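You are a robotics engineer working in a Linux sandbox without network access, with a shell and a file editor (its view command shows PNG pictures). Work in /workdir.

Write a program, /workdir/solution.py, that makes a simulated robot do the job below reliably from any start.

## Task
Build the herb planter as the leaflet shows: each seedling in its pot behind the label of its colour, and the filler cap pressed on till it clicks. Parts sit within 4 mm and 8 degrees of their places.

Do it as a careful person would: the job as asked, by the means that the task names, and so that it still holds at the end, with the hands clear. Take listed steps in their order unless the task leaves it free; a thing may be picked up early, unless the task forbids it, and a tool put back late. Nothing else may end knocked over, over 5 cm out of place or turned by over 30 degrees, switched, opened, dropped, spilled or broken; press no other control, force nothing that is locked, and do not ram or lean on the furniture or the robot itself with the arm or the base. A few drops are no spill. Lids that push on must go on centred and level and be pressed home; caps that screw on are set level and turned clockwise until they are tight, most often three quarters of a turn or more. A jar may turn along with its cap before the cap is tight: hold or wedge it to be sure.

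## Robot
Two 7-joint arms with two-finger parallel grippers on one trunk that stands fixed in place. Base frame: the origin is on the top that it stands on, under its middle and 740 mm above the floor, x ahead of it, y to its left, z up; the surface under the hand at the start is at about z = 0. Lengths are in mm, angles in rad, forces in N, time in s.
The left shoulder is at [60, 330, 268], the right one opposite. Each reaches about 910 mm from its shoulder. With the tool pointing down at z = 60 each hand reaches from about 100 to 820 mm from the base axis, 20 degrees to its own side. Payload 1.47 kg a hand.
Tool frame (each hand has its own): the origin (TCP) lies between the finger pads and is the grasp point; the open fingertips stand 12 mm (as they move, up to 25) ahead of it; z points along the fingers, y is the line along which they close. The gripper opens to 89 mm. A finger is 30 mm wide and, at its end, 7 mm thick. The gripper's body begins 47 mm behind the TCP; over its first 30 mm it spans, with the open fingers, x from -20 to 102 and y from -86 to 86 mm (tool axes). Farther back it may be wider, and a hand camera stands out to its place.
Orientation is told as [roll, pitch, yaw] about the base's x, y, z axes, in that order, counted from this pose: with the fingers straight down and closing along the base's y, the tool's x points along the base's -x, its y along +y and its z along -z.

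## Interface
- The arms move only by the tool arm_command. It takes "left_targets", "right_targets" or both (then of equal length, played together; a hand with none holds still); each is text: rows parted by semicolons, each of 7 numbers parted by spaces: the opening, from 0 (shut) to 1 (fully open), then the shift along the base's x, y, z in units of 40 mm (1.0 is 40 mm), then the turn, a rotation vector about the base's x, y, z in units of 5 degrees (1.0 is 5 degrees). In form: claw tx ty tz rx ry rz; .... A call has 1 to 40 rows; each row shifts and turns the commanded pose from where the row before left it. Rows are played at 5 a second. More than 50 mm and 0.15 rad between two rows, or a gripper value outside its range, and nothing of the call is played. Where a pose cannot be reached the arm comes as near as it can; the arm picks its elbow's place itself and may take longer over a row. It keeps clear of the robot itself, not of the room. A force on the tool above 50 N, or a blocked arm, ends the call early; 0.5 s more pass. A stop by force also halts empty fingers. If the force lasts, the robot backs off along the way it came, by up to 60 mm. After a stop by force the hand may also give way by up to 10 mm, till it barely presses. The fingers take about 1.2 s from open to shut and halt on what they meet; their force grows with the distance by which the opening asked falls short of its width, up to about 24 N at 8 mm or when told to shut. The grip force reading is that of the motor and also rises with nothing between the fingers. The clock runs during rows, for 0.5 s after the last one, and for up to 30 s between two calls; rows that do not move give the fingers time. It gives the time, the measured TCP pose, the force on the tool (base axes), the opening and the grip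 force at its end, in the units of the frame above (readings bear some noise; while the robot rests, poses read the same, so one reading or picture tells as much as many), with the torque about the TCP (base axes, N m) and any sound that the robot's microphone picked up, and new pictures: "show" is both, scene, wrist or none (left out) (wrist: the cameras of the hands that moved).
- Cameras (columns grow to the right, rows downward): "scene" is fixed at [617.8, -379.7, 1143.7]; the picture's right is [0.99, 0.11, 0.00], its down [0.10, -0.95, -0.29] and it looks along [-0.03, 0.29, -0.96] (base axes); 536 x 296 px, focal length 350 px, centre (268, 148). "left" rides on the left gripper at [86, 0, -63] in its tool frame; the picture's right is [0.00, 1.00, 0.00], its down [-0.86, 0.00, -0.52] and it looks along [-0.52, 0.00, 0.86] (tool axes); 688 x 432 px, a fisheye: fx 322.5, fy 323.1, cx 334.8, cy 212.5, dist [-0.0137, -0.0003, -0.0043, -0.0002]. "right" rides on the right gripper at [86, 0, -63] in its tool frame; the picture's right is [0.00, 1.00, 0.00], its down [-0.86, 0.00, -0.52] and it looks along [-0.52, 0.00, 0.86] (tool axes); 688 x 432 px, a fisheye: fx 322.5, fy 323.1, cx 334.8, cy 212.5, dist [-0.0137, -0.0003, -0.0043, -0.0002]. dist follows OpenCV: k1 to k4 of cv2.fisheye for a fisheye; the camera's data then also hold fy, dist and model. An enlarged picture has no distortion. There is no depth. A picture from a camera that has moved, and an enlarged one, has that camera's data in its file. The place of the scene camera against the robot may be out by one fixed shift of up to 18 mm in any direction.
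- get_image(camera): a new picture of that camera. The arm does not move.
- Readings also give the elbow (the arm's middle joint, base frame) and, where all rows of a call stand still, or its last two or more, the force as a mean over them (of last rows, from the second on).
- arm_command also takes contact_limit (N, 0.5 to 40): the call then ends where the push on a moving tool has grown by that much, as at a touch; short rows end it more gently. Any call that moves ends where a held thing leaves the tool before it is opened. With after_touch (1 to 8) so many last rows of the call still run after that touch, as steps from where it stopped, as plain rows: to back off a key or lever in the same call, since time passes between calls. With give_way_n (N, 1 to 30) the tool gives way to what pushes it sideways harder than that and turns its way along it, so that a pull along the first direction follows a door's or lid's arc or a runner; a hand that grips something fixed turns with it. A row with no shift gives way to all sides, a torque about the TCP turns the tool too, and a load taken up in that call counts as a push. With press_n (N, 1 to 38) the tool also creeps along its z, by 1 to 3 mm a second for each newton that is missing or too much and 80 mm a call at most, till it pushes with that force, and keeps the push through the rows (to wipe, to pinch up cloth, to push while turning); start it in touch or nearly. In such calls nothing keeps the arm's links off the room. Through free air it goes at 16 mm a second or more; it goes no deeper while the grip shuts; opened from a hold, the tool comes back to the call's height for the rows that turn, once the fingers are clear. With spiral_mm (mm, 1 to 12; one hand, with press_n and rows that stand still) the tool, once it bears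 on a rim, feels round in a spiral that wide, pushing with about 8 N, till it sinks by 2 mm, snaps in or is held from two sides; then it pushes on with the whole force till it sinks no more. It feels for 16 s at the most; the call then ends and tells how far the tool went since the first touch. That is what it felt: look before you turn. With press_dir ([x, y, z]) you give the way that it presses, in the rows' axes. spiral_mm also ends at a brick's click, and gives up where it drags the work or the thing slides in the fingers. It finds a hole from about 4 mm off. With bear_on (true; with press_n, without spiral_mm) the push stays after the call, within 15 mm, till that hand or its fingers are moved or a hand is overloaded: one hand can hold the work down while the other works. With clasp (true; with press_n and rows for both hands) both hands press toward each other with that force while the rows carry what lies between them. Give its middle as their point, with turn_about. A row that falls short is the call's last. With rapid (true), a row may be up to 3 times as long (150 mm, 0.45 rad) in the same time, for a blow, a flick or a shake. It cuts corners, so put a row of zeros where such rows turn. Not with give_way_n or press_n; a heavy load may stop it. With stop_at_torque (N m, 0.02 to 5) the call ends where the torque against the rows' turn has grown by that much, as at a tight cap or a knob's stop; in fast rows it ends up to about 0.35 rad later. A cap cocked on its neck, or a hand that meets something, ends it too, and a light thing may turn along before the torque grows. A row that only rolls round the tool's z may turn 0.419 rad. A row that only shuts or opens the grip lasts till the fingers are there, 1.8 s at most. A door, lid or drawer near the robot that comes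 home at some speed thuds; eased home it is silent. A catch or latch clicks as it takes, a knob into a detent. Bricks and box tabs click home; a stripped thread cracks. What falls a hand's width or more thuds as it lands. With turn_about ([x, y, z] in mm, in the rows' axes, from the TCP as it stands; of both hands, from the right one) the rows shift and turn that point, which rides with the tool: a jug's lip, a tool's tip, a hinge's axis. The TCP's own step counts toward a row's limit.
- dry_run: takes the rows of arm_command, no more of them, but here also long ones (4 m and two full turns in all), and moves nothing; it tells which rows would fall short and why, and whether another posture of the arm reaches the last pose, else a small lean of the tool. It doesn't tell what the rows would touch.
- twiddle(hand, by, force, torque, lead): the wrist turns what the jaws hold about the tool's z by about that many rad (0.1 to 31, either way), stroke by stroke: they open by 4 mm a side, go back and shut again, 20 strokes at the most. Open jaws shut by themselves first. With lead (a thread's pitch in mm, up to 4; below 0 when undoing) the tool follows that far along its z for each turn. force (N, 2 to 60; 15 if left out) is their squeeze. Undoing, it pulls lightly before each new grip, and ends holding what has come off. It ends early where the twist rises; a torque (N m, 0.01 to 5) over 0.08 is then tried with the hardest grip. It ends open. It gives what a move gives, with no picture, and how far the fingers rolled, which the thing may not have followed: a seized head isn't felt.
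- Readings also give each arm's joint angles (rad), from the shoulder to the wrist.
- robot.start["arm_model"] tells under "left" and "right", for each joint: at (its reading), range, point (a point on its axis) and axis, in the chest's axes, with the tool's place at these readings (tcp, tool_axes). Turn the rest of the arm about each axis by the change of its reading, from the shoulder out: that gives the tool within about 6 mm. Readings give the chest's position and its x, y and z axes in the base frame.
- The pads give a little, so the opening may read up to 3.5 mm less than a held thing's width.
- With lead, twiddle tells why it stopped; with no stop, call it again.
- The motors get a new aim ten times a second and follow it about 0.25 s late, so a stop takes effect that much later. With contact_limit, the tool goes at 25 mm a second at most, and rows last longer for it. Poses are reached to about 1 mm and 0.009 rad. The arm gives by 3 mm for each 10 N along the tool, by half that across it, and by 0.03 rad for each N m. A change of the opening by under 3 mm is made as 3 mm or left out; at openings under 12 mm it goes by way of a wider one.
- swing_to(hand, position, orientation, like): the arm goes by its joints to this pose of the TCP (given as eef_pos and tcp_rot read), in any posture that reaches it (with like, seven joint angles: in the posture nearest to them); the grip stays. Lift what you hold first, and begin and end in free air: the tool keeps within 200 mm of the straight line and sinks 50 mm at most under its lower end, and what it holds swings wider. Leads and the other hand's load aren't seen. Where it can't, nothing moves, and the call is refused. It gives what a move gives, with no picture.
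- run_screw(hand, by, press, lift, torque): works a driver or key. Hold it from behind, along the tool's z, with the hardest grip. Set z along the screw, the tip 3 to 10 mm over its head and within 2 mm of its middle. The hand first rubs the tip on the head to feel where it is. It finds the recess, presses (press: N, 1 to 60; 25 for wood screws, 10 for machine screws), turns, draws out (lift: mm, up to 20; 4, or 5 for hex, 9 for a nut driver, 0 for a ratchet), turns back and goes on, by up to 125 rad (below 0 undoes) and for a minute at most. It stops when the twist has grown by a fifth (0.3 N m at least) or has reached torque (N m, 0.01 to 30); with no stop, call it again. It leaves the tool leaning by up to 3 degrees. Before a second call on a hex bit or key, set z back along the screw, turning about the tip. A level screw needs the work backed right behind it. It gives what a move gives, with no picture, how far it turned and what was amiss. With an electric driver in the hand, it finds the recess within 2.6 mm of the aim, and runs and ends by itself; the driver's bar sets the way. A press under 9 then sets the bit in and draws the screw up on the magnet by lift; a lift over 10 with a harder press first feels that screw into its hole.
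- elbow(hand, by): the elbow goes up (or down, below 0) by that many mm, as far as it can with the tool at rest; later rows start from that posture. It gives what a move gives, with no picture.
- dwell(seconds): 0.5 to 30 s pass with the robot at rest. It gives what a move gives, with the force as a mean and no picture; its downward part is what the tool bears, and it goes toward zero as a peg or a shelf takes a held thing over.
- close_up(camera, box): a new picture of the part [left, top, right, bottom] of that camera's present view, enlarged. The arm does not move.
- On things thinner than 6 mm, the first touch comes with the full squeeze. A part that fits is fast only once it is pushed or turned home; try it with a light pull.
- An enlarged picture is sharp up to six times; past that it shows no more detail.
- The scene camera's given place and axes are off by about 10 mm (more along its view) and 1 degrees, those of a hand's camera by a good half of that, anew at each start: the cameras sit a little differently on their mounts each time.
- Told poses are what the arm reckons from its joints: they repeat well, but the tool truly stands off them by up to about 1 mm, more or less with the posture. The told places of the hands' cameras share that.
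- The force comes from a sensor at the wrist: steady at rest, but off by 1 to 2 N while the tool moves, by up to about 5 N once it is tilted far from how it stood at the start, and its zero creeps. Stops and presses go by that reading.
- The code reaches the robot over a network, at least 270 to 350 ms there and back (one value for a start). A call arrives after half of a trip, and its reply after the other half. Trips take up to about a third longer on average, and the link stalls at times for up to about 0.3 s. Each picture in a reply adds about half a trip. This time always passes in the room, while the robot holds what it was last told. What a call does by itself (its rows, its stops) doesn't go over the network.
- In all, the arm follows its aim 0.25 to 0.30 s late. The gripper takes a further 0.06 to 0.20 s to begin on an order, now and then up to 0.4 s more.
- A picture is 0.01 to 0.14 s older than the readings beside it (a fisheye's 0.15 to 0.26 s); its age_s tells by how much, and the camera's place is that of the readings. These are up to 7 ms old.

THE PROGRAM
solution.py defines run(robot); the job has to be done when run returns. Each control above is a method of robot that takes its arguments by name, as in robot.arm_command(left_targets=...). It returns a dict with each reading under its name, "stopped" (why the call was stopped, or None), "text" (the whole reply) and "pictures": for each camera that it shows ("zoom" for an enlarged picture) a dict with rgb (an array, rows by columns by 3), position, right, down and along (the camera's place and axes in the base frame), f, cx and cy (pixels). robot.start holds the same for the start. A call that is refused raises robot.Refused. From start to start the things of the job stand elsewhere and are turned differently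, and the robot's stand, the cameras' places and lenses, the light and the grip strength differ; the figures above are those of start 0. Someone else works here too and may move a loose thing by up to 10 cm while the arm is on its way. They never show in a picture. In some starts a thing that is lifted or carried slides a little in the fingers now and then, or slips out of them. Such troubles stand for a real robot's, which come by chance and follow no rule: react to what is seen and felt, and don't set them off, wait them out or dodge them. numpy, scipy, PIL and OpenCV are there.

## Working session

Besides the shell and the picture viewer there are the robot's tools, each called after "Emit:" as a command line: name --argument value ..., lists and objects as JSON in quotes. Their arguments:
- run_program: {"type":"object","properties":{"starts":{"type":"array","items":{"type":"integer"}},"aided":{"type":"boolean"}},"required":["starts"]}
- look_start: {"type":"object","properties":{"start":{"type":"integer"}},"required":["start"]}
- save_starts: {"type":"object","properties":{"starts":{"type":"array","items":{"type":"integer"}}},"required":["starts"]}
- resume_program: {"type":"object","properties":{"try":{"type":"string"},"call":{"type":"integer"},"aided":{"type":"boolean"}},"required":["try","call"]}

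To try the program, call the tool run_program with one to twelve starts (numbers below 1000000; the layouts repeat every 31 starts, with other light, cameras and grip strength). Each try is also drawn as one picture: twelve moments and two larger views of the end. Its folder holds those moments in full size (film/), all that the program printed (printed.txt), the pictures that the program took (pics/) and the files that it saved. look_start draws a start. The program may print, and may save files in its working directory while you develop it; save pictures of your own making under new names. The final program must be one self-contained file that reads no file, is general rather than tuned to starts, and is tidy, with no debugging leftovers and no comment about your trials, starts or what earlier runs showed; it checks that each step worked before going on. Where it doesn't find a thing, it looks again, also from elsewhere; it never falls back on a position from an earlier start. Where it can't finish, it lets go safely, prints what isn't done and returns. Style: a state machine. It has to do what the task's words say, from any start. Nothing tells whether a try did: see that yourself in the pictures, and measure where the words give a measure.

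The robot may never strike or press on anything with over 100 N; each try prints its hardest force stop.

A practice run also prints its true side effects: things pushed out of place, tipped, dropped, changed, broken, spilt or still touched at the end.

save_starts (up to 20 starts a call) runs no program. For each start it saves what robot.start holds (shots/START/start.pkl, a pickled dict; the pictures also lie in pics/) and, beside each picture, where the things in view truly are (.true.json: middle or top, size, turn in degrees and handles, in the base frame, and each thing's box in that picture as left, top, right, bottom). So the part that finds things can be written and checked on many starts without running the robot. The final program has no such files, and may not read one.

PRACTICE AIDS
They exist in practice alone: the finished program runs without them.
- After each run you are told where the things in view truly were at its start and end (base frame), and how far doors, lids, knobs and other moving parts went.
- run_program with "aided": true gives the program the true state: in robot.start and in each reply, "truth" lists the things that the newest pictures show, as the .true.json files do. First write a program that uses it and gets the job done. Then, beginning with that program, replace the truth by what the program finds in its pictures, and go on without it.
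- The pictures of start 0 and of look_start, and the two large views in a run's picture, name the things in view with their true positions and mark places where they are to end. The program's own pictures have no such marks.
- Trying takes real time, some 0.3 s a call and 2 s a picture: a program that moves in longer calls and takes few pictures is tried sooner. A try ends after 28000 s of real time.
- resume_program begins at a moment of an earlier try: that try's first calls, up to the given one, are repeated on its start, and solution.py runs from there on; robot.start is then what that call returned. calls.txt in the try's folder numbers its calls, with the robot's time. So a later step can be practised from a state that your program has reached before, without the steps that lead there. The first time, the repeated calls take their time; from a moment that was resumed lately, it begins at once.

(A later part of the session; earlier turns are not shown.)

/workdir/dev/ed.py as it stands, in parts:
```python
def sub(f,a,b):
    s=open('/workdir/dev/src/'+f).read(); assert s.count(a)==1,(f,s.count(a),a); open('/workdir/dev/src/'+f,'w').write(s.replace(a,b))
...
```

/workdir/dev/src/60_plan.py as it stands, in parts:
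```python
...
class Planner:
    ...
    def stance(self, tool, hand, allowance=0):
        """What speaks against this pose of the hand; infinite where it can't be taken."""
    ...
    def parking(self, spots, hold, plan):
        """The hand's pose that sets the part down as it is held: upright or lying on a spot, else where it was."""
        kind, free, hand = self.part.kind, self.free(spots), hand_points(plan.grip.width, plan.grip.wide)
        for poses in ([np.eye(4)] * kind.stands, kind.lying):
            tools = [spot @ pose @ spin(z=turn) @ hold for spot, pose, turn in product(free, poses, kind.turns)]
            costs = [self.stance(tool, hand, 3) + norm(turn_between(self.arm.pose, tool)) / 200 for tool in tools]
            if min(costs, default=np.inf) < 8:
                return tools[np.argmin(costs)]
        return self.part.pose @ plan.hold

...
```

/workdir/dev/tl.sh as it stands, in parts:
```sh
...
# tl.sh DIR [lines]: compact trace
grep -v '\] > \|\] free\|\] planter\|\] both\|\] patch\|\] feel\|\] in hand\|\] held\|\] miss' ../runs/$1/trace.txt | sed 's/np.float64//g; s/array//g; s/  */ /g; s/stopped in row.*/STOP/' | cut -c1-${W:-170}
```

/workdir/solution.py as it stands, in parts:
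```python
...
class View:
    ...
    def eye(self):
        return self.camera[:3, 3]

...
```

```bash
cd /workdir/dev; grep -n "INJECTED\|SLID\|set down\|park\|slipped\|does not\|\] plan\|\] detour\|SLIPPED\|travel\|\] check\|insert (" /workdir/runs/032_start42/trace.txt | sed 's/np.float64//g; s/  */ /g' | cut -c1-175
```

```text
21:[ 42 78s p11] plan trough [430. -95. 34.] cost 0.0 w 11 take (430.2 -145.8 42.7) r(-0.2 -0.0 179.9) leave (434.0 -330.0 33.1) r(0.0 0.0 180.0) 4
36:[ 53 129s p15] in hand best E0.82 C0.87 (0.1 0.5 -1.8) r(-0.2 -0.1 -0.2) TRUE-est [-0.9 -0.4 0.7] tilt 1/0 SLID
39:[ 53 129s p15] The trough is set down for a new grip.
40:[ 53 129s p15] park (430.8 -146.1 43.0) r(0.0 -0.0 179.8) (431.0 -95.1 8.7) r(-0.2 -0.0 -0.3)
44:[ 60 147s p16] check trough (-1.1 -0.4 1.2) r(0.0 0.1 0.9) off 1.7 E0.83 C0.96 truth [429.0, -95.0, 35.0] yaw 1.0 tilt 0
46:[ 61 147s p16] plan trough [430. -95. 34.] cost 0.1 w 11 take (430.4 -145.9 43.2) r(0.2 -0.1 -179.4) leave (434.0 -330.0 33.1) r(0.0 0.0 180.0) 4
61:[ 71 164s p20] in hand best E0.83 C0.91 (0.1 0.6 -1.5) r(-0.1 -0.1 -0.2) TRUE-est [-0.6 -0.1 1.2] tilt 1/1 SLID
74:[ 78 177s p22] insert (0, 0) early 0.0 short -0.3
77:[ 81 181s p23] check trough (-0.0 -1.9 -0.2) r(-0.2 -0.0 0.5) off 1.9 E0.83 C0.97 truth [433.0, -281.0, 25.0] yaw 1.0 tilt 0
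79:[ 82 181s p23] plan deck [430. 42. 32.] cost 0.1 w 28 take (440.2 55.5 41.7) r(0.0 0.3 -90.0) leave (443.8 -267.1 61.8) r(0.0 -0.2 -89.5) 2
97:[ 92 198s p27] The deck is set down for a new grip.
98:[ 92 198s p27] park (440.2 55.8 41.6) r(0.1 0.1 -90.0) (430.2 41.6 21.0) r(0.1 -0.1 -0.0)
102:[ 99 214s p28] check deck (0.1 0.2 0.2) r(-0.2 0.0 0.3) off 0.4 E0.75 C0.83 truth [430.0, 41.0, 32.0] yaw 0.0 tilt 0
104:[100 214s p28] plan deck [430. 42. 31.] cost 0.1 w 28 take (440.2 55.9 41.3) r(0.0 -0.0 -89.8) leave (443.8 -267.1 61.8) r(0.0 -0.2 -89.5) 2
125:[113 237s p33] planter (433.4 -280.9 0.0) r(-0.4 -0.0 0.5) E0.69 C0.56
130:[115 239s p34] planter (433.4 -281.0 0.2) r(-0.4 -0.0 0.5) E0.67 C0.60
134:[117 244s p34] insert (0, 0) early 0.0 short -0.3
137:[120 248s p35] planter (433.4 -280.8 -0.2) r(0.0 0.1 0.6) E0.81 C0.32
138:[120 248s p35] check deck (0.3 0.3 -0.4) r(-0.0 -0.1 0.3) off 0.6 E0.78 C0.89 truth [433.0, -281.0, 52.0] yaw 1.0 tilt 0
140:[121 248s p35] plan pot [225. 72. 30.] cost 0.2 w 49 take (225.3 72.0 61.0) r(0.1 0.4 -135.0) leave (338.5 -268.0 72.7) r(0.0 0.0 -134.1) 159
158:[131 267s p39] The pot is set down for a new grip.
159:[131 267s p39] park (225.3 71.5 61.5) r(0.0 0.0 -135.0) (225.2 71.4 9.5) r(0.0 0.0 -0.0)
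163:[138 283s p40] check pot (0.1 0.6 -0.3) r(0.4 -0.2 -0.0) off 0.6 E0.75 C0.95 truth [225.0, 71.0, 30.0] yaw 1.0 tilt 0
165:[139 283s p40] plan pot [225. 72. 29.] cost 0.2 w 49 take (225.1 71.7 60.5) r(0.0 0.4 -120.0) leave (338.5 -268.0 72.7) r(0.0 0.0 -119.1) 159
186:[151 305s p45] planter (433.9 -281.0 41.6) r(0.0 -0.0 0.8) E0.81 C0.76
191:[153 307s p46] planter (433.9 -281.1 42.1) r(0.1 -0.0 0.7) E0.83 C0.77
195:[155 314s p46] insert (0, 0) early 0.1 short 0.1
198:[158 318s p47] planter (433.8 -280.7 42.1) r(0.2 0.0 0.7) E0.80 C0.75
199:[158 318s p47] check pot (0.3 -0.4 -0.7) r(0.1 -0.1 -0.0) off 0.9 E0.81 C0.91 truth [339.0, -268.0, 42.0] yaw 2.0 tilt 0
201:[159 318s p47] plan pot [226. -23. 29.] cost 0.1 w 49 take (225.4 -23.4 60.8) r(0.3 0.2 -135.0) leave (408.6 -267.2 73.6) r(-0.1 0.1 -134.3) 159
213:INJECTED swivel pot (6.0 0.0 1.6) r(-0.0 -30.0 -0.0)
217:[172 342s p51] in hand best E0.72 C0.96 (14.7 14.6 4.5) r(22.1 -21.1 -4.1) TRUE-est [10. 1.2 -1.7] tilt 0/30 SLID
223:[175 348s p52] planter (433.6 -280.7 41.2) r(0.0 -0.0 0.9) E0.79 C0.77
228:[177 351s p53] planter (433.7 -280.4 41.3) r(-0.0 0.0 0.9) E0.76 C0.78
232:[179 357s p53] insert (0, 0) early 3.6 short 3.0
235:[182 360s p54] planter (433.8 -280.8 41.1) r(0.1 0.0 0.8) E0.81 C0.86
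236:[182 360s p54] check pot (-0.6 -0.8 -0.5) r(-0.2 0.1 -0.0) off 1.1 E0.84 C0.98 truth [408.0, -267.0, 42.0] yaw 1.0 tilt 0
238:[183 360s p54] plan pot [ 226. -118. 30.] cost 0.5 w 49 take (227.1 -116.7 63.5) r(0.2 -9.6 -135.0) leave (480.1 -264.6 74.5) r(-0.1 -10.0 -134.2) 144
259:[196 384s p59] planter (433.9 -281.1 41.1) r(-0.3 0.1 0.8) E0.74 C0.82
264:[198 386s p60] planter (433.6 -281.1 40.7) r(-0.5 -0.0 0.8) E0.74 C0.90
268:[200 393s p60] insert (0, 0) early 0.0 short 0.6
271:[203 397s p61] planter (433.7 -281.2 40.9) r(-0.2 0.1 0.8) E0.76 C0.88
272:[203 397s p61] check pot (-0.3 -0.3 0.1) r(0.5 0.1 -0.0) off 0.5 E0.81 C0.97 truth [478.0, -266.0, 42.0] yaw 0.0 tilt 0
274:[204 397s p61] plan green seedling [620. -23. 44.] cost 0.5 w 32 take (620.0 -23.3 68.5) r(0.1 -0.0 -120.0) leave (338.9 -268.6 83.8) r(0.0 -0.3 -119.2) 147
286:INJECTED swivel green seedling (-6.9 0.0 2.2) r(0.0 35.0 -0.0)
290:[217 420s p65] in hand best E0.76 C0.88 (-12.9 -22.9 9.3) r(-31.7 16.6 -4.6) TRUE-est [-7.2 -0.4 -1.9] tilt 1/35 SLID
293:[217 420s p65] The green seedling is set down for a new grip.
294:[217 420s p65] park (616.9 -29.9 66.0) r(-0.4 35.4 -120.3) (620.4 -23.6 9.8) r(0.0 0.0 -0.0)
298:[224 437s p66] check green seedling (-0.3 -0.1 -0.5) r(0.2 -0.1 -0.0) off 0.7 E0.77 C0.77 truth [620.0, -23.0, 44.0] yaw 1.0 tilt 0
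300:[225 437s p66] plan green seedling [620. -24. 43.] cost 0.5 w 32 take (620.1 -23.9 68.0) r(0.0 0.2 -120.0) leave (338.9 -268.6 83.8) r(0.0 -0.3 -119.2) 147
313:[235 454s p70] feel 29.6 0.1 SLIPPED
315:[235 454s p70] The green seedling has slipped from the fingers.
324:[246 477s p73] plan green seedling [620. -24. 44.] cost 0.5 w 32 take (619.8 -23.9 68.3) r(-0.0 0.1 -120.0) leave (338.9 -268.6 83.8) r(0.0 -0.3 -119.2) 147
345:[259 504s p78] planter (433.9 -281.0 41.8) r(0.2 0.1 0.7) E0.83 C0.92
350:[261 507s p79] planter (433.9 -281.1 42.0) r(0.2 -0.0 0.7) E0.82 C0.84
354:[263 514s p79] insert (0, 0) early 1.6 short 1.8
357:[266 518s p80] planter (434.0 -280.8 41.7) r(0.1 0.0 0.8) E0.82 C0.90
358:[266 518s p80] check green seedling (0.1 0.7 -0.2) r(0.8 -0.1 0.0) off 0.3 E0.61 C0.86 truth [339.0, -268.0, 60.0] yaw 6.0 tilt 0
360:[267 518s p80] plan purple seedling [ 620. -118. 44.] cost 0.5 w 32 take (620.1 -118.2 69.3) r(0.0 0.0 -165.0) leave (408.3 -268.0 84.5) r(-0.1 -0.0 -164.2) 168
373:[277 536s p84] feel 29.2 1.0 SLIPPED
375:[277 536s p84] The purple seedling has slipped from the fingers.
383:[288 554s p87] plan purple seedling [ 620. -118. 44.] cost 0.5 w 32 take (619.7 -118.0 68.7) r(-0.0 0.2 -150.0) leave (408.3 -268.0 84.5) r(-0.1 0.0 -149.2) 168
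404:[301 579s p92] planter (433.7 -281.0 41.3) r(-0.4 0.3 0.7) E0.86 C0.83
409:[303 582s p93] planter (434.0 -281.1 41.5) r(-0.4 0.3 0.7) E0.86 C0.90
413:[305 589s p93] insert (0, 0) early 1.8 short 2.2
416:[308 593s p94] planter (433.9 -281.0 41.0) r(-0.3 0.2 0.7) E0.83 C0.81
417:[308 593s p94] check purple seedling (-0.0 0.4 -0.4) r(0.1 -0.2 0.0) off 0.5 E0.70 C0.83 truth [408.0, -267.0, 60.0] yaw 1.0 tilt 0
419:[309 593s p94] plan yellow seedling [620. 71. 44.] cost 1.2 w 32 take (617.6 70.7 71.0) r(-0.1 9.9 -165.0) leave (476.2 -267.3 85.7) r(0.2 9.7 -164.3) 101
431:INJECTED swivel yellow seedling (-9.8 0.0 5.1) r(0.0 55.0 -0.0)
435:[322 617s p98] in hand best E0.75 C0.71 (-39.9 -11.2 20.0) r(-21.8 52.9 -10.6) TRUE-est [-11.9 -1.4 -7.7] tilt 2/55 SLID
438:[322 617s p98] The yellow seedling is set down for a new grip.
439:[322 617s p98] park (243.8 -13.3 37.7) r(-0.1 -24.1 -150.8) (196.0 -40.5 25.4) r(-90.0 75.0 -60.0)
443:[329 636s p99] check yellow seedling (1.2 -0.7 -0.5) r(-0.4 2.5 -0.0) off 2.8 E0.78 C0.54 truth [227.0, -25.0, 26.0] yaw -60.0 tilt 90
445:[330 636s p99] detour yellow seedling [226. -25. 23.] cost 5.7 w 32 take (232.9 -20.6 38.0) r(-0.0 47.5 29.8) leave (624.3 -133.7 51.5) r(0.0 -45.0 105.0) 0
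473:[350 684s p105] insert (0, 0) early 0.0 short -0.9
476:[353 688s p106] check yellow seedling (1.8 0.2 -1.5) r(-0.9 1.4 -0.0) off 3.1 E0.81 C0.56 truth [621.0, -119.0, 44.0] yaw 94.0 tilt 0
478:[354 688s p106] plan yellow seedling [ 620. -116. 42.] cost 0.9 w 32 take (620.0 -115.4 67.1) r(0.9 -1.4 -105.0) leave (478.7 -266.6 83.6) r(-0.1 -0.3 -104.3) 168
495:[364 711s p110] The yellow seedling has slipped from the fingers.
502:[375 731s p113] plan yellow seedling [ 617. -116. 44.] cost 0.7 w 32 take (616.6 -115.6 68.6) r(-0.0 0.1 -135.0) leave (478.7 -266.6 83.6) r(0.1 -0.3 -134.3) 168
523:[388 755s p118] planter (434.3 -280.8 41.2) r(-0.5 0.3 0.7) E0.77 C0.79
528:[390 758s p119] planter (433.6 -280.8 41.4) r(-0.5 0.4 0.7) E0.78 C0.92
532:[392 765s p119] insert (0, 0) early 2.2 short 2.9
535:[395 768s p120] planter (433.8 -280.6 41.0) r(-0.4 0.3 0.7) E0.83 C0.91
536:[395 768s p120] check yellow seedling (0.8 -1.4 -0.0) r(-0.1 -1.2 0.0) off 1.4 E0.67 C0.75 truth [479.0, -267.0, 60.0] yaw 93.0 tilt 0
538:[396 768s p120] plan cloche [147. 119. 49.] cost 0.1 w 14 take (147.1 119.1 100.4) r(-0.1 -0.5 -135.0) leave (339.3 -267.6 138.6) r(0.1 -0.5 -134.3) 365
550:INJECTED swivel cloche (8.5 -0.0 3.5) r(0.0 -45.0 -0.0)
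554:[409 796s p124] in hand best E0.65 C0.64 (37.4 37.4 12.0) r(32.5 -28.8 -9.0) TRUE-est [28.8 1.3 -3.6] tilt 0/45 SLID
560:[411 801s p125] planter (433.2 -279.3 41.7) r(0.1 -0.1 1.0) E0.79 C0.86
565:[413 804s p126] planter (433.2 -279.7 41.6) r(0.3 -0.1 0.9) E0.74 C0.89
569:[415 809s p126] insert (0, 0) early 0.0 short 14.5
571:[417 814s p126] insert (0, -1.3) early 0.0 short 0.7
574:[420 818s p127] planter (433.4 -279.5 41.8) r(0.2 -0.2 1.0) E0.74 C0.71
575:[420 818s p127] check cloche (2.1 -0.4 -0.5) r(-0.2 -0.5 0.0) off 1.8 E0.60 C0.73 truth [340.0, -269.0, 88.0] yaw -29.0 tilt 0
577:[421 818s p127] plan cloche [115. -23. 49.] cost 0.1 w 14 take (114.8 -23.0 100.0) r(0.1 0.1 -105.0) leave (407.3 -267.0 139.1) r(0.1 0.2 -104.0) 156
595:[432 837s p131] The cloche is set down for a new grip.
596:[432 837s p131] park (225.5 72.4 101.5) r(0.0 0.0 -105.0) (225.4 72.0 9.4) r(0.0 0.0 0.0)
600:[439 853s p132] check cloche (-1.7 0.5 0.1) r(0.1 0.1 -0.0) off 1.7 E0.69 C0.67 truth [224.0, 72.0, 50.0] yaw 0.0 tilt 0
602:[440 853s p132] plan cloche [224. 72. 50.] cost 0.0 w 14 take (223.8 72.4 100.8) r(-0.1 0.0 -135.0) leave (407.3 -267.0 139.1) r(-0.0 0.3 -134.0) 398
623:[453 878s p137] planter (433.8 -280.9 41.3) r(-0.3 0.3 0.8) E0.84 C0.77
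628:[455 881s p138] planter (434.1 -280.9 41.3) r(-0.3 0.3 0.7) E0.82 C0.91
632:[457 887s p138] insert (0, 0) early 0.0 short 0.2
635:[460 891s p139] planter (433.8 -280.7 41.0) r(-0.2 0.2 0.7) E0.82 C0.76
636:[460 891s p139] check cloche (2.1 -0.3 0.8) r(-0.4 -0.4 0.0) off 2.0 E0.68 C0.66 truth [410.0, -268.0, 88.0] yaw 1.0 tilt 0
638:[461 891s p139] plan cloche [ 116. -216. 38.] cost 2.4 w 14 take (127.0 -210.1 91.7) r(-0.3 -46.6 -149.8) leave (487.9 -260.7 140.5) r(0.1 -45.2 -149.4) 73
659:[475 918s p144] planter (433.2 -280.1 41.1) r(-0.0 0.2 0.7) E0.80 C0.89
663:[477 922s p145] in hand best E0.51 C0.46 (-2.7 -1.7 -0.3) r(-0.2 0.1 -0.0) TRUE-est [-0.2 0.1 -1.2] tilt 0/0 SLID
664:[477 922s p145] planter (433.0 -280.6 40.9) r(-0.4 0.3 0.7) E0.80 C0.89
669:[479 925s p146] planter (432.6 -280.4 40.8) r(-0.3 0.2 0.7) E0.81 C0.89
673:[481 929s p146] insert (0, 0) early 0.0 short 13.9
675:[483 934s p146] insert (0, -1.3) early 0.0 short 1.3
678:[486 938s p147] planter (433.4 -280.1 41.1) r(-0.0 0.1 0.9) E0.75 C0.80
679:[486 938s p147] check cloche (-1.3 -2.3 1.1) r(-1.5 2.3 -0.0) off 1.7 E0.60 C0.69 truth [479.0, -267.0, 88.0] yaw -52.0 tilt 0
681:[487 938s p147] plan green label [ 692. -118. 31.] cost 0.9 w 38 take (691.9 -120.4 63.1) r(0.3 9.6 -89.9) leave (339.1 -321.0 100.6) r(-0.1 10.0 -89.2) 20
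693:INJECTED swivel green label (-6.0 -0.0 1.6) r(0.0 30.0 0.0)
697:[501 964s p151] in hand best E0.74 C0.86 (-0.1 -25.3 11.5) r(-40.4 0.2 -0.2) TRUE-est [-10.7 0.3 -4.6] tilt 1/30 SLID
703:[504 973s p152] planter (433.6 -281.1 43.0) r(-0.2 0.0 0.6) E0.77 C0.96
708:[506 975s p153] planter (433.5 -281.0 42.9) r(-0.2 0.0 0.6) E0.77 C0.84
712:[508 981s p153] insert (0, 0) early 0.0 short 0.5
715:[511 985s p154] planter (433.4 -280.9 42.8) r(-0.2 -0.1 0.5) E0.76 C0.81
716:[511 985s p154] check green label (-1.0 -8.5 0.3) r(1.6 -0.2 0.5) off 9.1 E0.30 C0.86 truth [339.0, -314.0, 63.0] yaw 1.0 tilt 55
717:[514 992s p155] planter (433.5 -280.5 41.9) r(0.0 0.2 0.8) E0.76 C0.71
718:[514 992s p155] check green label (-0.9 -7.7 -0.0) r(1.9 -0.8 1.3) off 8.5 E0.20 C0.79 truth [339.0, -314.0, 63.0] yaw 1.0 tilt 55
719:[517 998s p156] planter (433.3 -280.2 42.1) r(0.1 0.1 0.9) E0.72 C0.79
720:[517 998s p156] check green label (0.1 -1.0 -1.9) r(1.9 -0.4 0.2) off 2.6 E0.23 C0.57 truth [339.0, -314.0, 63.0] yaw 1.0 tilt 55
721:[517 998s p156] The green label does not sit as it should.
728:[518 998s p156] plan green label [ 339. -313. 63.] cost 2.0 w 38 take (339.4 -338.6 83.2) r(-0.0 -46.5 90.9) leave (339.0 -316.3 101.5) r(0.1 9.9 90.9) 18
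749:[532 1030s p161] planter (432.8 -280.7 42.3) r(0.1 0.0 0.8) E0.72 C0.86
754:[534 1032s p162] planter (432.7 -280.3 41.9) r(0.2 0.1 0.8) E0.74 C0.75
758:[536 1037s p162] insert (0, 0) early 0.0 short -1.5
761:[539 1042s p163] planter (432.8 -280.4 42.2) r(0.3 0.1 0.9) E0.77 C0.69
762:[539 1042s p163] check green label (0.0 -0.0 -0.1) r(-2.9 -0.0 0.2) off 1.0 E0.64 C0.81 truth [339.0, -319.0, 69.0] yaw 1.0 tilt 4
764:[540 1042s p163] plan purple label [692. 71. 31.] cost 3.6 w 38 take (692.0 64.3 65.2) r(-0.3 30.0 -90.3) leave (408.7 -325.2 103.1) r(-0.2 30.3 -89.2) 11
782:[550 1062s p167] The purple label is set down for a new grip.
783:[550 1062s p167] park (692.4 63.6 64.4) r(0.0 30.0 -90.0) (692.4 70.2 8.9) r(-0.0 -0.0 0.0)
787:[557 1078s p168] check purple label (-0.4 -1.7 0.1) r(-4.2 0.0 -0.1) off 0.4 E0.69 C0.68 truth [692.0, 72.0, 31.0] yaw 0.0 tilt 1
790:[559 1078s p168] plan purple label [692. 70. 30.] cost 3.4 w 38 take (692.1 62.4 63.6) r(-0.0 40.8 -90.0) leave (408.7 -328.1 102.1) r(-0.2 45.3 -89.3) 8
811:[572 1102s p173] planter (433.7 -281.3 41.9) r(-0.2 0.1 0.8) E0.72 C0.88
816:[574 1105s p174] planter (433.7 -281.4 41.7) r(-0.2 0.1 0.8) E0.72 C0.87
820:[576 1110s p174] insert (0, 0) early 0.0 short -1.4
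823:[579 1114s p175] planter (433.5 -281.1 41.8) r(-0.3 0.0 0.7) E0.76 C0.83
824:[579 1114s p175] check purple label (-0.1 0.6 0.3) r(-1.7 -0.0 0.3) off 1.2 E0.71 C0.87 truth [409.0, -318.0, 69.0] yaw 1.0 tilt 4
826:[580 1114s p175] plan yellow label [692. -24. 32.] cost 1.9 w 38 take (691.9 -30.5 65.7) r(-0.1 -29.0 89.8) leave (479.0 -324.4 103.0) r(0.0 -29.7 90.6) 17
828:[582 1126s p175] travel [691.89 -30.55 150.73] top 174.6714627492899 off 2.62002388802311 None
848:[594 1146s p180] planter (433.8 -280.8 41.3) r(0.1 0.1 0.9) E0.77 C0.82
853:[596 1148s p181] planter (433.5 -280.7 41.3) r(0.1 0.1 0.8) E0.74 C0.79
857:[598 1154s p181] insert (0, 0) early 0.0 short 0.7
860:[601 1158s p182] planter (433.5 -280.6 41.6) r(0.1 0.1 0.9) E0.77 C0.78
861:[601 1158s p182] check yellow label (-0.5 -0.6 0.4) r(0.1 0.3 -0.4) off 0.8 E0.67 C0.40 truth [479.0, -317.0, 69.0] yaw 1.0 tilt 2
863:[602 1158s p182] plan gauge [765. 26. 48.] cost 1.6 w 15 take (757.3 24.5 93.1) r(0.2 30.1 -164.9) leave (529.9 -255.2 102.7) r(-0.2 29.9 -164.2) 52
875:INJECTED swivel gauge (-7.7 0.0 2.8) r(-0.0 40.0 -0.0)
879:[616 1186s p186] in hand best E0.72 C0.51 (-45.8 -13.0 16.5) r(-12.8 38.4 -4.3) TRUE-est [-16.3 -0.6 -18.1] tilt 1/40 SLID
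882:[616 1186s p186] The gauge is set down for a new grip.
883:[616 1186s p186] park (757.9 24.2 92.3) r(-0.0 30.0 -165.0) (719.4 13.2 23.9) r(-12.8 38.4 -4.3)
887:[623 1202s p187] check gauge (2.7 0.1 2.7) r(-0.9 1.2 0.1) off 4.5 E0.25 C0.00 truth [771.0, 66.0, 18.0] yaw 100.0 tilt 90
888:[626 1207s p188] check gauge (3.8 0.8 3.3) r(-0.4 0.2 0.1) off 5.3 E0.18 C0.00 truth [771.0, 66.0, 18.0] yaw 100.0 tilt 90
889:[627 1207s p188] The gauge does not sit as it should.
896:[628 1207s p188] detour gauge [771. 66. 19.] cost 4.4 w 15 take (782.8 67.8 40.9) r(0.0 44.9 -170.1) leave (610.5 -105.6 38.7) r(0.0 45.0 -60.0) 0
924:[646 1244s p194] insert (0, 0) early 0.5 short 1.1
927:[649 1247s p195] check gauge (0.9 -0.8 0.1) r(-0.2 -1.2 0.0) off 0.7 E0.56 C0.95 truth [616.0, -116.0, 17.0] yaw -150.0 tilt 90
929:[650 1247s p195] plan gauge [ 617. -116. 17.] cost 4.1 w 15 take (601.0 -88.2 39.3) r(-0.0 43.8 120.2) leave (552.8 -268.2 89.8) r(-0.0 -45.2 135.9) 3
950:[663 1275s p200] planter (433.3 -280.8 40.9) r(0.1 -0.2 0.8) E0.74 C0.77
955:[665 1277s p201] planter (433.1 -280.8 41.0) r(0.1 -0.2 0.7) E0.72 C0.74
959:[667 1286s p201] insert (0, 0) early 0.0 short 0.1
962:[670 1290s p202] planter (433.4 -280.7 41.0) r(0.3 -0.0 0.9) E0.76 C0.79
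963:[670 1290s p202] check gauge (-0.7 1.1 0.3) r(2.4 1.2 0.0) off 0.6 E0.52 C0.87 truth [536.0, -253.0, 58.0] yaw -100.0 tilt 0
965:[671 1290s p202] plan cap [765. -73. 20.] cost 1.7 w 26 take (759.7 -73.2 48.4) r(-0.1 20.1 180.0) leave (532.7 -300.1 89.0) r(-0.3 20.0 165.8) 50
983:[682 1309s p206] The cap is set down for a new grip.
984:[682 1309s p206] park (614.9 -118.8 47.7) r(0.0 20.0 180.0) (620.3 -118.8 9.8) r(0.0 0.0 0.0)
988:[689 1325s p207] check cap (-0.4 0.3 0.1) r(0.1 0.4 0.0) off 0.4 E0.89 C0.92 truth [620.0, -118.0, 20.0] yaw 0.0 tilt 0
990:[690 1325s p207] plan cap [ 620. -119. 19.] cost 0.2 w 26 take (620.1 -118.6 44.2) r(0.2 -0.4 135.0) leave (537.7 -301.4 85.7) r(-0.2 -0.2 135.9) 157
1011:[703 1348s p212] planter (433.2 -281.0 41.1) r(0.3 0.1 0.9) E0.77 C0.77
1016:[705 1351s p213] planter (432.8 -280.9 41.2) r(0.3 0.1 0.9) E0.76 C0.68
1020:[707 1356s p213] insert (0, 0) early 0.0 short 1.5
1023:[710 1360s p214] planter (432.9 -281.3 41.3) r(0.1 -0.0 0.8) E0.82 C0.78
1024:[710 1360s p214] check cap (0.5 0.8 -0.8) r(0.1 0.2 0.0) off 1.2 E0.77 C0.89 truth [538.0, -301.0, 63.0] yaw 1.0 tilt 0
1032:[725 1393s p216] planter (433.5 -281.1 41.2) r(0.1 0.1 0.9) E0.80 C0.83
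1033:[725 1393s p216] planter (433.5 -281.0 41.5) r(0.1 0.1 0.7) E0.81 C0.94
1034:[725 1393s p216] check cloche (1.5 0.3 -0.4) r(-0.0 -0.3 -0.0) off 1.4 E0.61 C0.76 truth [340.0, -268.0, 88.0] yaw -29.0 tilt 0
1035:[725 1393s p216] check cloche (1.8 0.1 -0.1) r(0.1 -0.0 -0.0) off 1.8 E0.67 C0.63 truth [409.0, -268.0, 88.0] yaw 1.0 tilt 0
1036:[725 1393s p216] check cloche (2.3 -0.6 0.4) r(-0.1 -0.6 -0.0) off 2.0 E0.66 C0.63 truth [479.0, -267.0, 88.0] yaw -52.0 tilt 0
1037:[725 1393s p216] check green label (0.2 0.3 -0.5) r(-1.7 -0.0 0.5) off 1.1 E0.52 C0.76 truth [339.0, -319.0, 69.0] yaw 1.0 tilt 4
1038:[725 1393s p216] check purple label (-0.0 0.2 -0.4) r(-2.7 0.3 0.9) off 1.2 E0.55 C0.65 truth [409.0, -317.0, 69.0] yaw 1.0 tilt 4
1039:[725 1393s p216] check yellow label (1.5 0.5 -0.5) r(-1.4 -0.9 0.4) off 1.6 E0.62 C0.67 truth [480.0, -316.0, 69.0] yaw 1.0 tilt 2
1040:[725 1393s p216] check gauge (0.5 0.3 -1.0) r(0.1 -0.6 -0.0) off 1.0 E0.76 C0.86 truth [537.0, -253.0, 58.0] yaw -100.0 tilt 0
```

```bash
cd /workdir/dev; cat > /tmp/e.py <<'E'
from ed import *
sub('60_plan.py','''        for poses in ([np.eye(4)] * kind.stands, kind.lying):
''','''        for poses, drop in (([np.eye(4)] * kind.stands, 3), (kind.lying, 12)):
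''')
sub('60_plan.py','''            costs = [self.stance(tool, hand, 3) + norm(''','''            costs = [self.stance(tool, hand, drop) + norm(''')
E
PYTHONPATH=. python3 /tmp/e.py; ./mk.sh final; python3 lint.py ../solution.py; awk 'length>120' ../solution.py; rm -rf src_v6; cp -r src src_v6
```

```text
unused global run
undefined set()
```

Emit:
run_program --starts '[43,44,45,46,47,48,49,50,51,52,53,54]'

```text
start 43: the program ran to its end; ended at 942 s after 438 calls; force stops 0; side effects: none; picture: runs/033_start43/film.png
truly, at the start (base frame, mm): glazed trough middle [430.0, -96.0, 35.0], turned 0.0 degrees; planter deck middle [430.0, 41.0, 32.0], turned 0.0 degrees; clay herb pot middle [225.0, 71.0, 30.0], turned 0.0 degrees; sweet basil seedling middle [620.0, -24.0, 44.0], turned 0.0 degrees; sweet basil label middle [692.0, -119.0, 31.0], turned 0.0 degrees; herb cloche middle [59.0, 148.0, 45.0], turned 173.0 degrees; clay herb pot middle [225.0, -24.0, 30.0], turned 0.0 degrees; red perilla seedling middle [620.0, -119.0, 44.0], turned 0.0 degrees; red perilla label middle [692.0, 71.0, 31.0], turned 0.0 degrees; herb cloche middle [115.0, -24.0, 50.0], turned 0.0 degrees; clay herb pot middle [225.0, -119.0, 30.0], turned 0.0 degrees; golden marjoram seedling middle [628.0, 85.0, 44.0], turned -97.0 degrees; golden marjoram label middle [692.0, -24.0, 31.0], turned 0.0 degrees; herb cloche middle [115.0, -119.0, 50.0], turned 0.0 degrees; water gauge middle [765.0, 26.0, 48.0], turned 0.0 degrees; filler cap middle [753.0, -76.0, 20.0], turned 99.0 degrees
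truly, at the end (base frame, mm): glazed trough middle [432.0, -276.0, 25.0], turned 0.0 degrees; planter deck middle [433.0, -277.0, 52.0], turned 0.0 degrees; clay herb pot middle [339.0, -263.0, 42.0], turned 0.0 degrees; sweet basil seedling middle [339.0, -263.0, 60.0], turned 6.0 degrees; sweet basil label middle [339.0, -313.0, 69.0], turned 0.0 degrees; herb cloche middle [480.0, -263.0, 88.0], turned 172.0 degrees; clay herb pot middle [409.0, -263.0, 42.0], turned 0.0 degrees; red perilla seedling middle [409.0, -263.0, 60.0], turned 2.0 degrees; red perilla label middle [409.0, -315.0, 69.0], turned 0.0 degrees; herb cloche middle [339.0, -263.0, 88.0], turned -1.0 degrees; clay herb pot middle [479.0, -263.0, 42.0], turned -1.0 degrees; golden marjoram seedling middle [479.0, -264.0, 60.0], turned -98.0 degrees; golden marjoram label middle [479.0, -313.0, 69.0], turned 0.0 degrees; herb cloche middle [409.0, -264.0, 88.0], turned 0.0 degrees; water gauge middle [538.0, -250.0, 58.0], turned 0.0 degrees; filler cap middle [537.0, -299.0, 62.0], turned 55.0 degrees
The green seedling has slipped from the fingers.
The herb planter is built.

start 44: the simulator could not run this start; take another

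start 45: the simulator could not run this start; take another

start 46: the simulator could not run this start; take another

start 47: the program ran to its end; ended at 870 s after 398 calls; force stops 0; side effects: none; picture: runs/033_start47/film.png
truly, at the start (base frame, mm): glazed trough middle [417.0, -218.0, 32.0], turned 124.0 degrees; planter deck middle [430.0, 41.0, 32.0], turned 0.0 degrees; clay herb pot middle [225.0, 71.0, 30.0], turned 0.0 degrees; sweet basil seedling middle [620.0, -24.0, 44.0], turned 0.0 degrees; sweet basil label middle [692.0, -119.0, 31.0], turned 0.0 degrees; herb cloche middle [74.0, 142.0, 45.0], turned 94.0 degrees; clay herb pot middle [225.0, -24.0, 30.0], turned 0.0 degrees; red perilla seedling middle [620.0, -119.0, 44.0], turned 0.0 degrees; red perilla label middle [692.0, 71.0, 31.0], turned 0.0 degrees; herb cloche middle [115.0, -24.0, 50.0], turned 0.0 degrees; clay herb pot middle [225.0, -119.0, 30.0], turned 0.0 degrees; golden marjoram seedling middle [618.0, 79.0, 44.0], turned 29.0 degrees; golden marjoram label middle [692.0, -24.0, 31.0], turned 0.0 degrees; herb cloche middle [153.0, -217.0, 40.0], turned -70.0 degrees; water gauge middle [765.0, 26.0, 48.0], turned 0.0 degrees; filler cap middle [765.0, -74.0, 20.0], turned 0.0 degrees
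truly, at the end (base frame, mm): glazed trough middle [433.0, -281.0, 25.0], turned 179.0 degrees; planter deck middle [434.0, -281.0, 52.0], turned -1.0 degrees; clay herb pot middle [409.0, -266.0, 42.0], turned -1.0 degrees; sweet basil seedling middle [340.0, -265.0, 60.0], turned -2.0 degrees; sweet basil label middle [339.0, -316.0, 69.0], turned -1.0 degrees; herb cloche middle [478.0, -268.0, 88.0], turned 96.0 degrees; clay herb pot middle [340.0, -266.0, 42.0], turned -1.0 degrees; red perilla seedling middle [409.0, -265.0, 60.0], turned 1.0 degrees; red perilla label middle [409.0, -317.0, 69.0], turned -1.0 degrees; herb cloche middle [340.0, -266.0, 88.0], turned -1.0 degrees; clay herb pot middle [479.0, -268.0, 42.0], turned 4.0 degrees; golden marjoram seedling middle [479.0, -268.0, 60.0], turned 33.0 degrees; golden marjoram label middle [479.0, -317.0, 69.0], turned -1.0 degrees; herb cloche middle [409.0, -265.0, 88.0], turned -71.0 degrees; water gauge middle [539.0, -255.0, 58.0], turned 0.0 degrees; filler cap middle [538.0, -304.0, 62.0], turned -16.0 degrees
The herb planter is built.

start 48: the simulator could not run this start; take another

start 49: the program did not end by itself; ended at 78 s after 41 calls; force stops 0; side effects: none; picture: runs/033_start49/film.png
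truly, at the start (base frame, mm): glazed trough middle [430.0, -96.0, 35.0], turned 0.0 degrees; planter deck middle [430.0, 41.0, 32.0], turned 0.0 degrees; clay herb pot middle [225.0, 71.0, 30.0], turned 0.0 degrees; sweet basil seedling middle [620.0, -24.0, 44.0], turned 0.0 degrees; sweet basil label middle [692.0, -119.0, 31.0], turned 0.0 degrees; herb cloche middle [80.0, 148.0, 45.0], turned 114.0 degrees; clay herb pot middle [225.0, -24.0, 30.0], turned 0.0 degrees; red perilla seedling middle [620.0, -119.0, 44.0], turned 0.0 degrees; red perilla label middle [692.0, 71.0, 31.0], turned 0.0 degrees; herb cloche middle [113.0, 49.0, 50.0], turned 57.0 degrees; clay herb pot middle [225.0, -119.0, 30.0], turned 0.0 degrees; golden marjoram seedling middle [620.0, 71.0, 44.0], turned 0.0 degrees; golden marjoram label middle [692.0, -24.0, 31.0], turned 0.0 degrees; herb cloche middle [115.0, -205.0, 40.0], turned -162.0 degrees; water gauge middle [765.0, 26.0, 48.0], turned 0.0 degrees; filler cap middle [765.0, -74.0, 20.0], turned 0.0 degrees
truly, at the end (base frame, mm): glazed trough middle [430.0, -96.0, 35.0], turned 0.0 degrees; planter deck middle [430.0, 41.0, 32.0], turned 0.0 degrees; clay herb pot middle [225.0, 71.0, 30.0], turned 0.0 degrees; sweet basil seedling middle [620.0, -24.0, 44.0], turned 0.0 degrees; sweet basil label middle [692.0, -119.0, 31.0], turned 0.0 degrees; herb cloche middle [80.0, 148.0, 45.0], turned 114.0 degrees; clay herb pot middle [225.0, -24.0, 30.0], turned 0.0 degrees; red perilla seedling middle [620.0, -119.0, 44.0], turned 0.0 degrees; red perilla label middle [692.0, 71.0, 31.0], turned 0.0 degrees; herb cloche middle [113.0, 49.0, 50.0], turned 57.0 degrees; clay herb pot middle [225.0, -119.0, 30.0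], turned 0.0 degrees; golden marjoram seedling middle [620.0, 71.0, 44.0], turned 0.0 degrees; golden marjoram label middle [692.0, -24.0, 31.0], turned 0.0 degrees; herb cloche middle [115.0, -205.0, 40.0], turned -162.0 degrees; water gauge middle [765.0, 26.0, 48.0], turned 0.0 degrees; filler cap middle [765.0, -74.0, 20.0], turned 0.0 degrees

start 50: the simulator could not run this start; take another

start 51: the program ran to its end; ended at 1218 s after 549 calls; force stops 0; side effects: none; picture: runs/033_start51/film.png
truly, at the start (base frame, mm): glazed trough middle [426.0, -174.0, 34.0], turned 89.0 degrees; planter deck middle [430.0, 41.0, 32.0], turned 0.0 degrees; clay herb pot middle [225.0, 71.0, 30.0], turned 0.0 degrees; sweet basil seedling middle [620.0, -24.0, 44.0], turned 0.0 degrees; sweet basil label middle [692.0, -119.0, 31.0], turned 0.0 degrees; herb cloche middle [143.0, 65.0, 50.0], turned -124.0 degrees; clay herb pot middle [225.0, -24.0, 30.0], turned 0.0 degrees; red perilla seedling middle [620.0, -119.0, 44.0], turned 0.0 degrees; red perilla label middle [692.0, 71.0, 31.0], turned 0.0 degrees; herb cloche middle [115.0, -24.0, 50.0], turned 0.0 degrees; clay herb pot middle [225.0, -119.0, 30.0], turned 0.0 degrees; golden marjoram seedling middle [620.0, 71.0, 44.0], turned 0.0 degrees; golden marjoram label middle [692.0, -24.0, 31.0], turned 0.0 degrees; herb cloche middle [106.0, -210.0, 40.0], turned -172.0 degrees; water gauge middle [765.0, 26.0, 48.0], turned 0.0 degrees; filler cap middle [765.0, -74.0, 20.0], turned 0.0 degrees
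truly, at the end (base frame, mm): glazed trough middle [424.0, -247.0, 25.0], turned 0.0 degrees; planter deck middle [424.0, -247.0, 52.0], turned 0.0 degrees; clay herb pot middle [330.0, -235.0, 42.0], turned 6.0 degrees; sweet basil seedling middle [331.0, -236.0, 60.0], turned 2.0 degrees; sweet basil label middle [330.0, -284.0, 69.0], turned 0.0 degrees; herb cloche middle [331.0, -235.0, 88.0], turned -124.0 degrees; clay herb pot middle [400.0, -234.0, 42.0], turned -3.0 degrees; red perilla seedling middle [399.0, -233.0, 60.0], turned -4.0 degrees; red perilla label middle [399.0, -283.0, 69.0], turned 0.0 degrees; herb cloche middle [399.0, -235.0, 88.0], turned 16.0 degrees; clay herb pot middle [469.0, -234.0, 42.0], turned 0.0 degrees; golden marjoram seedling middle [469.0, -234.0, 60.0], turned 1.0 degrees; golden marjoram label middle [470.0, -283.0, 69.0], turned 0.0 degrees; herb cloche middle [469.0, -234.0, 88.0], turned -171.0 degrees; water gauge middle [528.0, -221.0, 58.0], turned 0.0 degrees; filler cap middle [528.0, -269.0, 62.0], turned -14.0 degrees
The purple label does not sit as it should.
The herb planter is built.

start 52: the simulator could not run this start; take another

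start 53: the simulator could not run this start; take another

start 54: the program ran to its end; ended at 841 s after 398 calls; force stops 0; side effects: none; picture: runs/033_start54/film.png
truly, at the start (base frame, mm): glazed trough middle [430.0, -96.0, 35.0], turned 0.0 degrees; planter deck middle [430.0, 41.0, 32.0], turned 0.0 degrees; clay herb pot middle [225.0, 71.0, 30.0], turned 0.0 degrees; sweet basil seedling middle [620.0, -24.0, 44.0], turned 0.0 degrees; sweet basil label middle [692.0, -119.0, 31.0], turned 0.0 degrees; herb cloche middle [110.0, 154.0, 40.0], turned 1.0 degrees; clay herb pot middle [225.0, -24.0, 30.0], turned 0.0 degrees; red perilla seedling middle [620.0, -119.0, 44.0], turned 0.0 degrees; red perilla label middle [692.0, 71.0, 31.0], turned 0.0 degrees; herb cloche middle [115.0, -24.0, 50.0], turned 0.0 degrees; clay herb pot middle [225.0, -119.0, 30.0], turned 0.0 degrees; golden marjoram seedling middle [620.0, 71.0, 44.0], turned 0.0 degrees; golden marjoram label middle [692.0, -24.0, 31.0], turned 0.0 degrees; herb cloche middle [115.0, -119.0, 50.0], turned 0.0 degrees; water gauge middle [765.0, 26.0, 48.0], turned 0.0 degrees; filler cap middle [765.0, -74.0, 20.0], turned 0.0 degrees
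truly, at the end (base frame, mm): glazed trough middle [430.0, -279.0, 25.0], turned 0.0 degrees; planter deck middle [430.0, -279.0, 52.0], turned 0.0 degrees; clay herb pot middle [335.0, -264.0, 42.0], turned 0.0 degrees; sweet basil seedling middle [336.0, -265.0, 60.0], turned -2.0 degrees; sweet basil label middle [335.0, -315.0, 69.0], turned 0.0 degrees; herb cloche middle [336.0, -263.0, 88.0], turned 0.0 degrees; clay herb pot middle [405.0, -265.0, 42.0], turned 0.0 degrees; red perilla seedling middle [406.0, -267.0, 60.0], turned -2.0 degrees; red perilla label middle [405.0, -315.0, 69.0], turned 0.0 degrees; herb cloche middle [406.0, -265.0, 88.0], turned 0.0 degrees; clay herb pot middle [475.0, -265.0, 42.0], turned 0.0 degrees; golden marjoram seedling middle [475.0, -266.0, 60.0], turned 3.0 degrees; golden marjoram label middle [475.0, -315.0, 69.0], turned 0.0 degrees; herb cloche middle [475.0, -266.0, 88.0], turned 0.0 degrees; water gauge middle [533.0, -253.0, 58.0], turned 1.0 degrees; filler cap middle [534.0, -301.0, 62.0], turned -15.0 degrees
The herb planter is built.
```

```bash
cd /workdir; ls; ls runs | tail -20; ls -la runs/033_start49 runs/033_start49/pics; cat runs/033_start49/printed.txt; tail -20 runs/033_start49/calls.txt
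```

```text
dev
pics
runs
shots
solution.py
start0
tools_truth.py
029_start38
029_start39
029_start40
029_start41
029_start42
030_start42
031_start42
032_start42
033_start43
033_start44
033_start45
033_start46
033_start47
033_start48
033_start49
033_start50
033_start51
033_start52
033_start53
033_start54
runs/033_start49:
total 1908
drwxr-xr-x  4 agent agent    4096 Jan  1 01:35 .
drwxr-xr-x 99 agent agent    4096 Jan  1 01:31 ..
-rw-r--r--  1 agent agent     818 Jan  1  1970 calls.txt
drwxr-xr-x  2 agent agent    4096 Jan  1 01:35 film
-rw-r--r--  1 agent agent 1830770 Jan  1  1970 film.png
drwxr-xr-x  2 agent agent    4096 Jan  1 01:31 pics
-rw-r--r--  1 agent agent       0 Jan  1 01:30 printed.txt
-rw-r--r--  1 agent agent  100592 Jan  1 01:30 solution.py

runs/033_start49/pics:
total 6072
drwxr-xr-x 2 agent agent   4096 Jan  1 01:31 .
drwxr-xr-x 4 agent agent   4096 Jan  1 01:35 ..
-rw-r--r-- 1 agent agent    273 Jan  1  1970 000_left.json
-rw-r--r-- 1 agent agent 418964 Jan  1  1970 000_left.png
-rw-r--r-- 1 agent agent    270 Jan  1  1970 000_right.json
-rw-r--r-- 1 agent agent 469770 Jan  1  1970 000_right.png
-rw-r--r-- 1 agent agent    194 Jan  1  1970 000_scene.json
-rw-r--r-- 1 agent agent 267656 Jan  1  1970 000_scene.png
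-rw-r--r-- 1 agent agent    275 Jan  1  1970 010_right.json
-rw-r--r-- 1 agent agent 436085 Jan  1  1970 010_right.png
-rw-r--r-- 1 agent agent    278 Jan  1  1970 016_right.json
-rw-r--r-- 1 agent agent 455686 Jan  1  1970 016_right.png
-rw-r--r-- 1 agent agent    273 Jan  1  1970 020_right.json
-rw-r--r-- 1 agent agent 464621 Jan  1  1970 020_right.png
-rw-r--r-- 1 agent agent    268 Jan  1  1970 023_right.json
-rw-r--r-- 1 agent agent 448908 Jan  1  1970 023_right.png
-rw-r--r-- 1 agent agent    277 Jan  1  1970 029_right.json
-rw-r--r-- 1 agent agent 457784 Jan  1  1970 029_right.png
-rw-r--r-- 1 agent agent    275 Jan  1  1970 032_right.json
-rw-r--r-- 1 agent agent 435475 Jan  1  1970 032_right.png
-rw-r--r-- 1 agent agent    274 Jan  1  1970 038_right.json
-rw-r--r-- 1 agent agent 445880 Jan  1  1970 038_right.png
-rw-r--r-- 1 agent agent    278 Jan  1  1970 042_right.json
-rw-r--r-- 1 agent agent 461713 Jan  1  1970 042_right.png
-rw-r--r-- 1 agent agent    274 Jan  1  1970 046_right.json
-rw-r--r-- 1 agent agent 441899 Jan  1  1970 046_right.png
-rw-r--r-- 1 agent agent    276 Jan  1  1970 050_right.json
-rw-r--r-- 1 agent agent 470144 Jan  1  1970 050_right.png
-rw-r--r-- 1 agent agent    277 Jan  1  1970 054_right.json
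-rw-r--r-- 1 agent agent 451493 Jan  1  1970 054_right.png
22 39.5 s get_image
23 40.1 s dry_run
24 43.6 s arm_command
25 43.9 s get_image
26 47.0 s dry_run
27 50.7 s arm_command
28 52.2 s arm_command
29 52.5 s get_image
30 53.0 s dry_run
31 57.3 s arm_command
32 57.7 s get_image
33 58.2 s dry_run
34 64.6 s arm_command
35 64.9 s get_image
36 65.5 s dry_run
37 71.8 s arm_command
38 72.1 s get_image
39 72.6 s dry_run
40 77.0 s arm_command
41 77.3 s get_image
```

```bash
cd /workdir/dev; wc -l src/*; cat mk.sh; cat t48.py; free -m; nproc
```

```text
    71 src/10_geometry.py
   142 src/20_arm.py
   108 src/30_shapes.py
   208 src/35_parts.py
   304 src/40_view.py
   348 src/50_room.py
   165 src/60_plan.py
   645 src/70_job.py
  1991 total
#!/bin/bash
cd /workdir/dev; cat src/*.py > sol.py
if [ "$1" = dev ]; then cat sol.py $2 harness.py > ../solution.py; fi
if [ "$1" = final ]; then grep -v '^ *note(' sol.py > ../solution.py; fi
printf '\nnote = lambda *a: None\ntruth_of = lambda p: ""\ntruth_in_hand = lambda *a: ""\npr = lambda T: ""\n' >> sol.py
from off import *
import json
from PIL import Image
j,V=snapshot(30,42,286)
k=j.kinds['cloche']
def view(i):
    f='/workdir/runs/029_start42/pics/%03d_right.json'%i
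    p=json.load(open(f)); p['rgb']=np.array(Image.open(f[:-4]+'png').convert('RGB')); v=View(j.arm,p); v.opening=55.6; return v
v=view(307); m=fit(k.shape,shift(117.5,-215.7,0),(1,1,1,.5,.5,.5),[v],beside_fingers); print(pr(m.pose),m.edges,m.colours)
shown=inv(v.tool)@m.pose; print(pr(shown))
ims=[]
for i in (309,312,315,317,349):
    v=view(i); e=v.tool@shown
    print(i,pr(v.tool@HAND_DOWN),'still',np.round(agreement(outlines_of(k.shape,e,[v],beside_fingers),e),2))
    t0=time.time(); R=[]
    for a in range(-90,91,15):
        g=v.tool@shift(z=10)@spin(y=a)@shift(z=-10)@shown
        m=fit(k.shape,g,(4,1,5,1,8,1),[v],beside_fingers,v.tool[:3,:3],trusted=False); R.append((m.score,a,m))
    print([(a,round(m.edges,2),round(m.colours,2)) for s,a,m in R],time.time()-t0)
    m=max(R,key=lambda r:r[0])[2]; print(pr(inv(v.tool)@m.pose@inv(shown)))
    ims.append(draw(v,[(k.shape,m.pose)])[100:,300:1100])
montage(ims[:4],2,'/tmp/m1.png',list(range(4)),0.7)
               total        used        free      shared  buff/cache   available
Mem:            3984         333        3676          13         198        3651
Swap:              0           0           0
2
```

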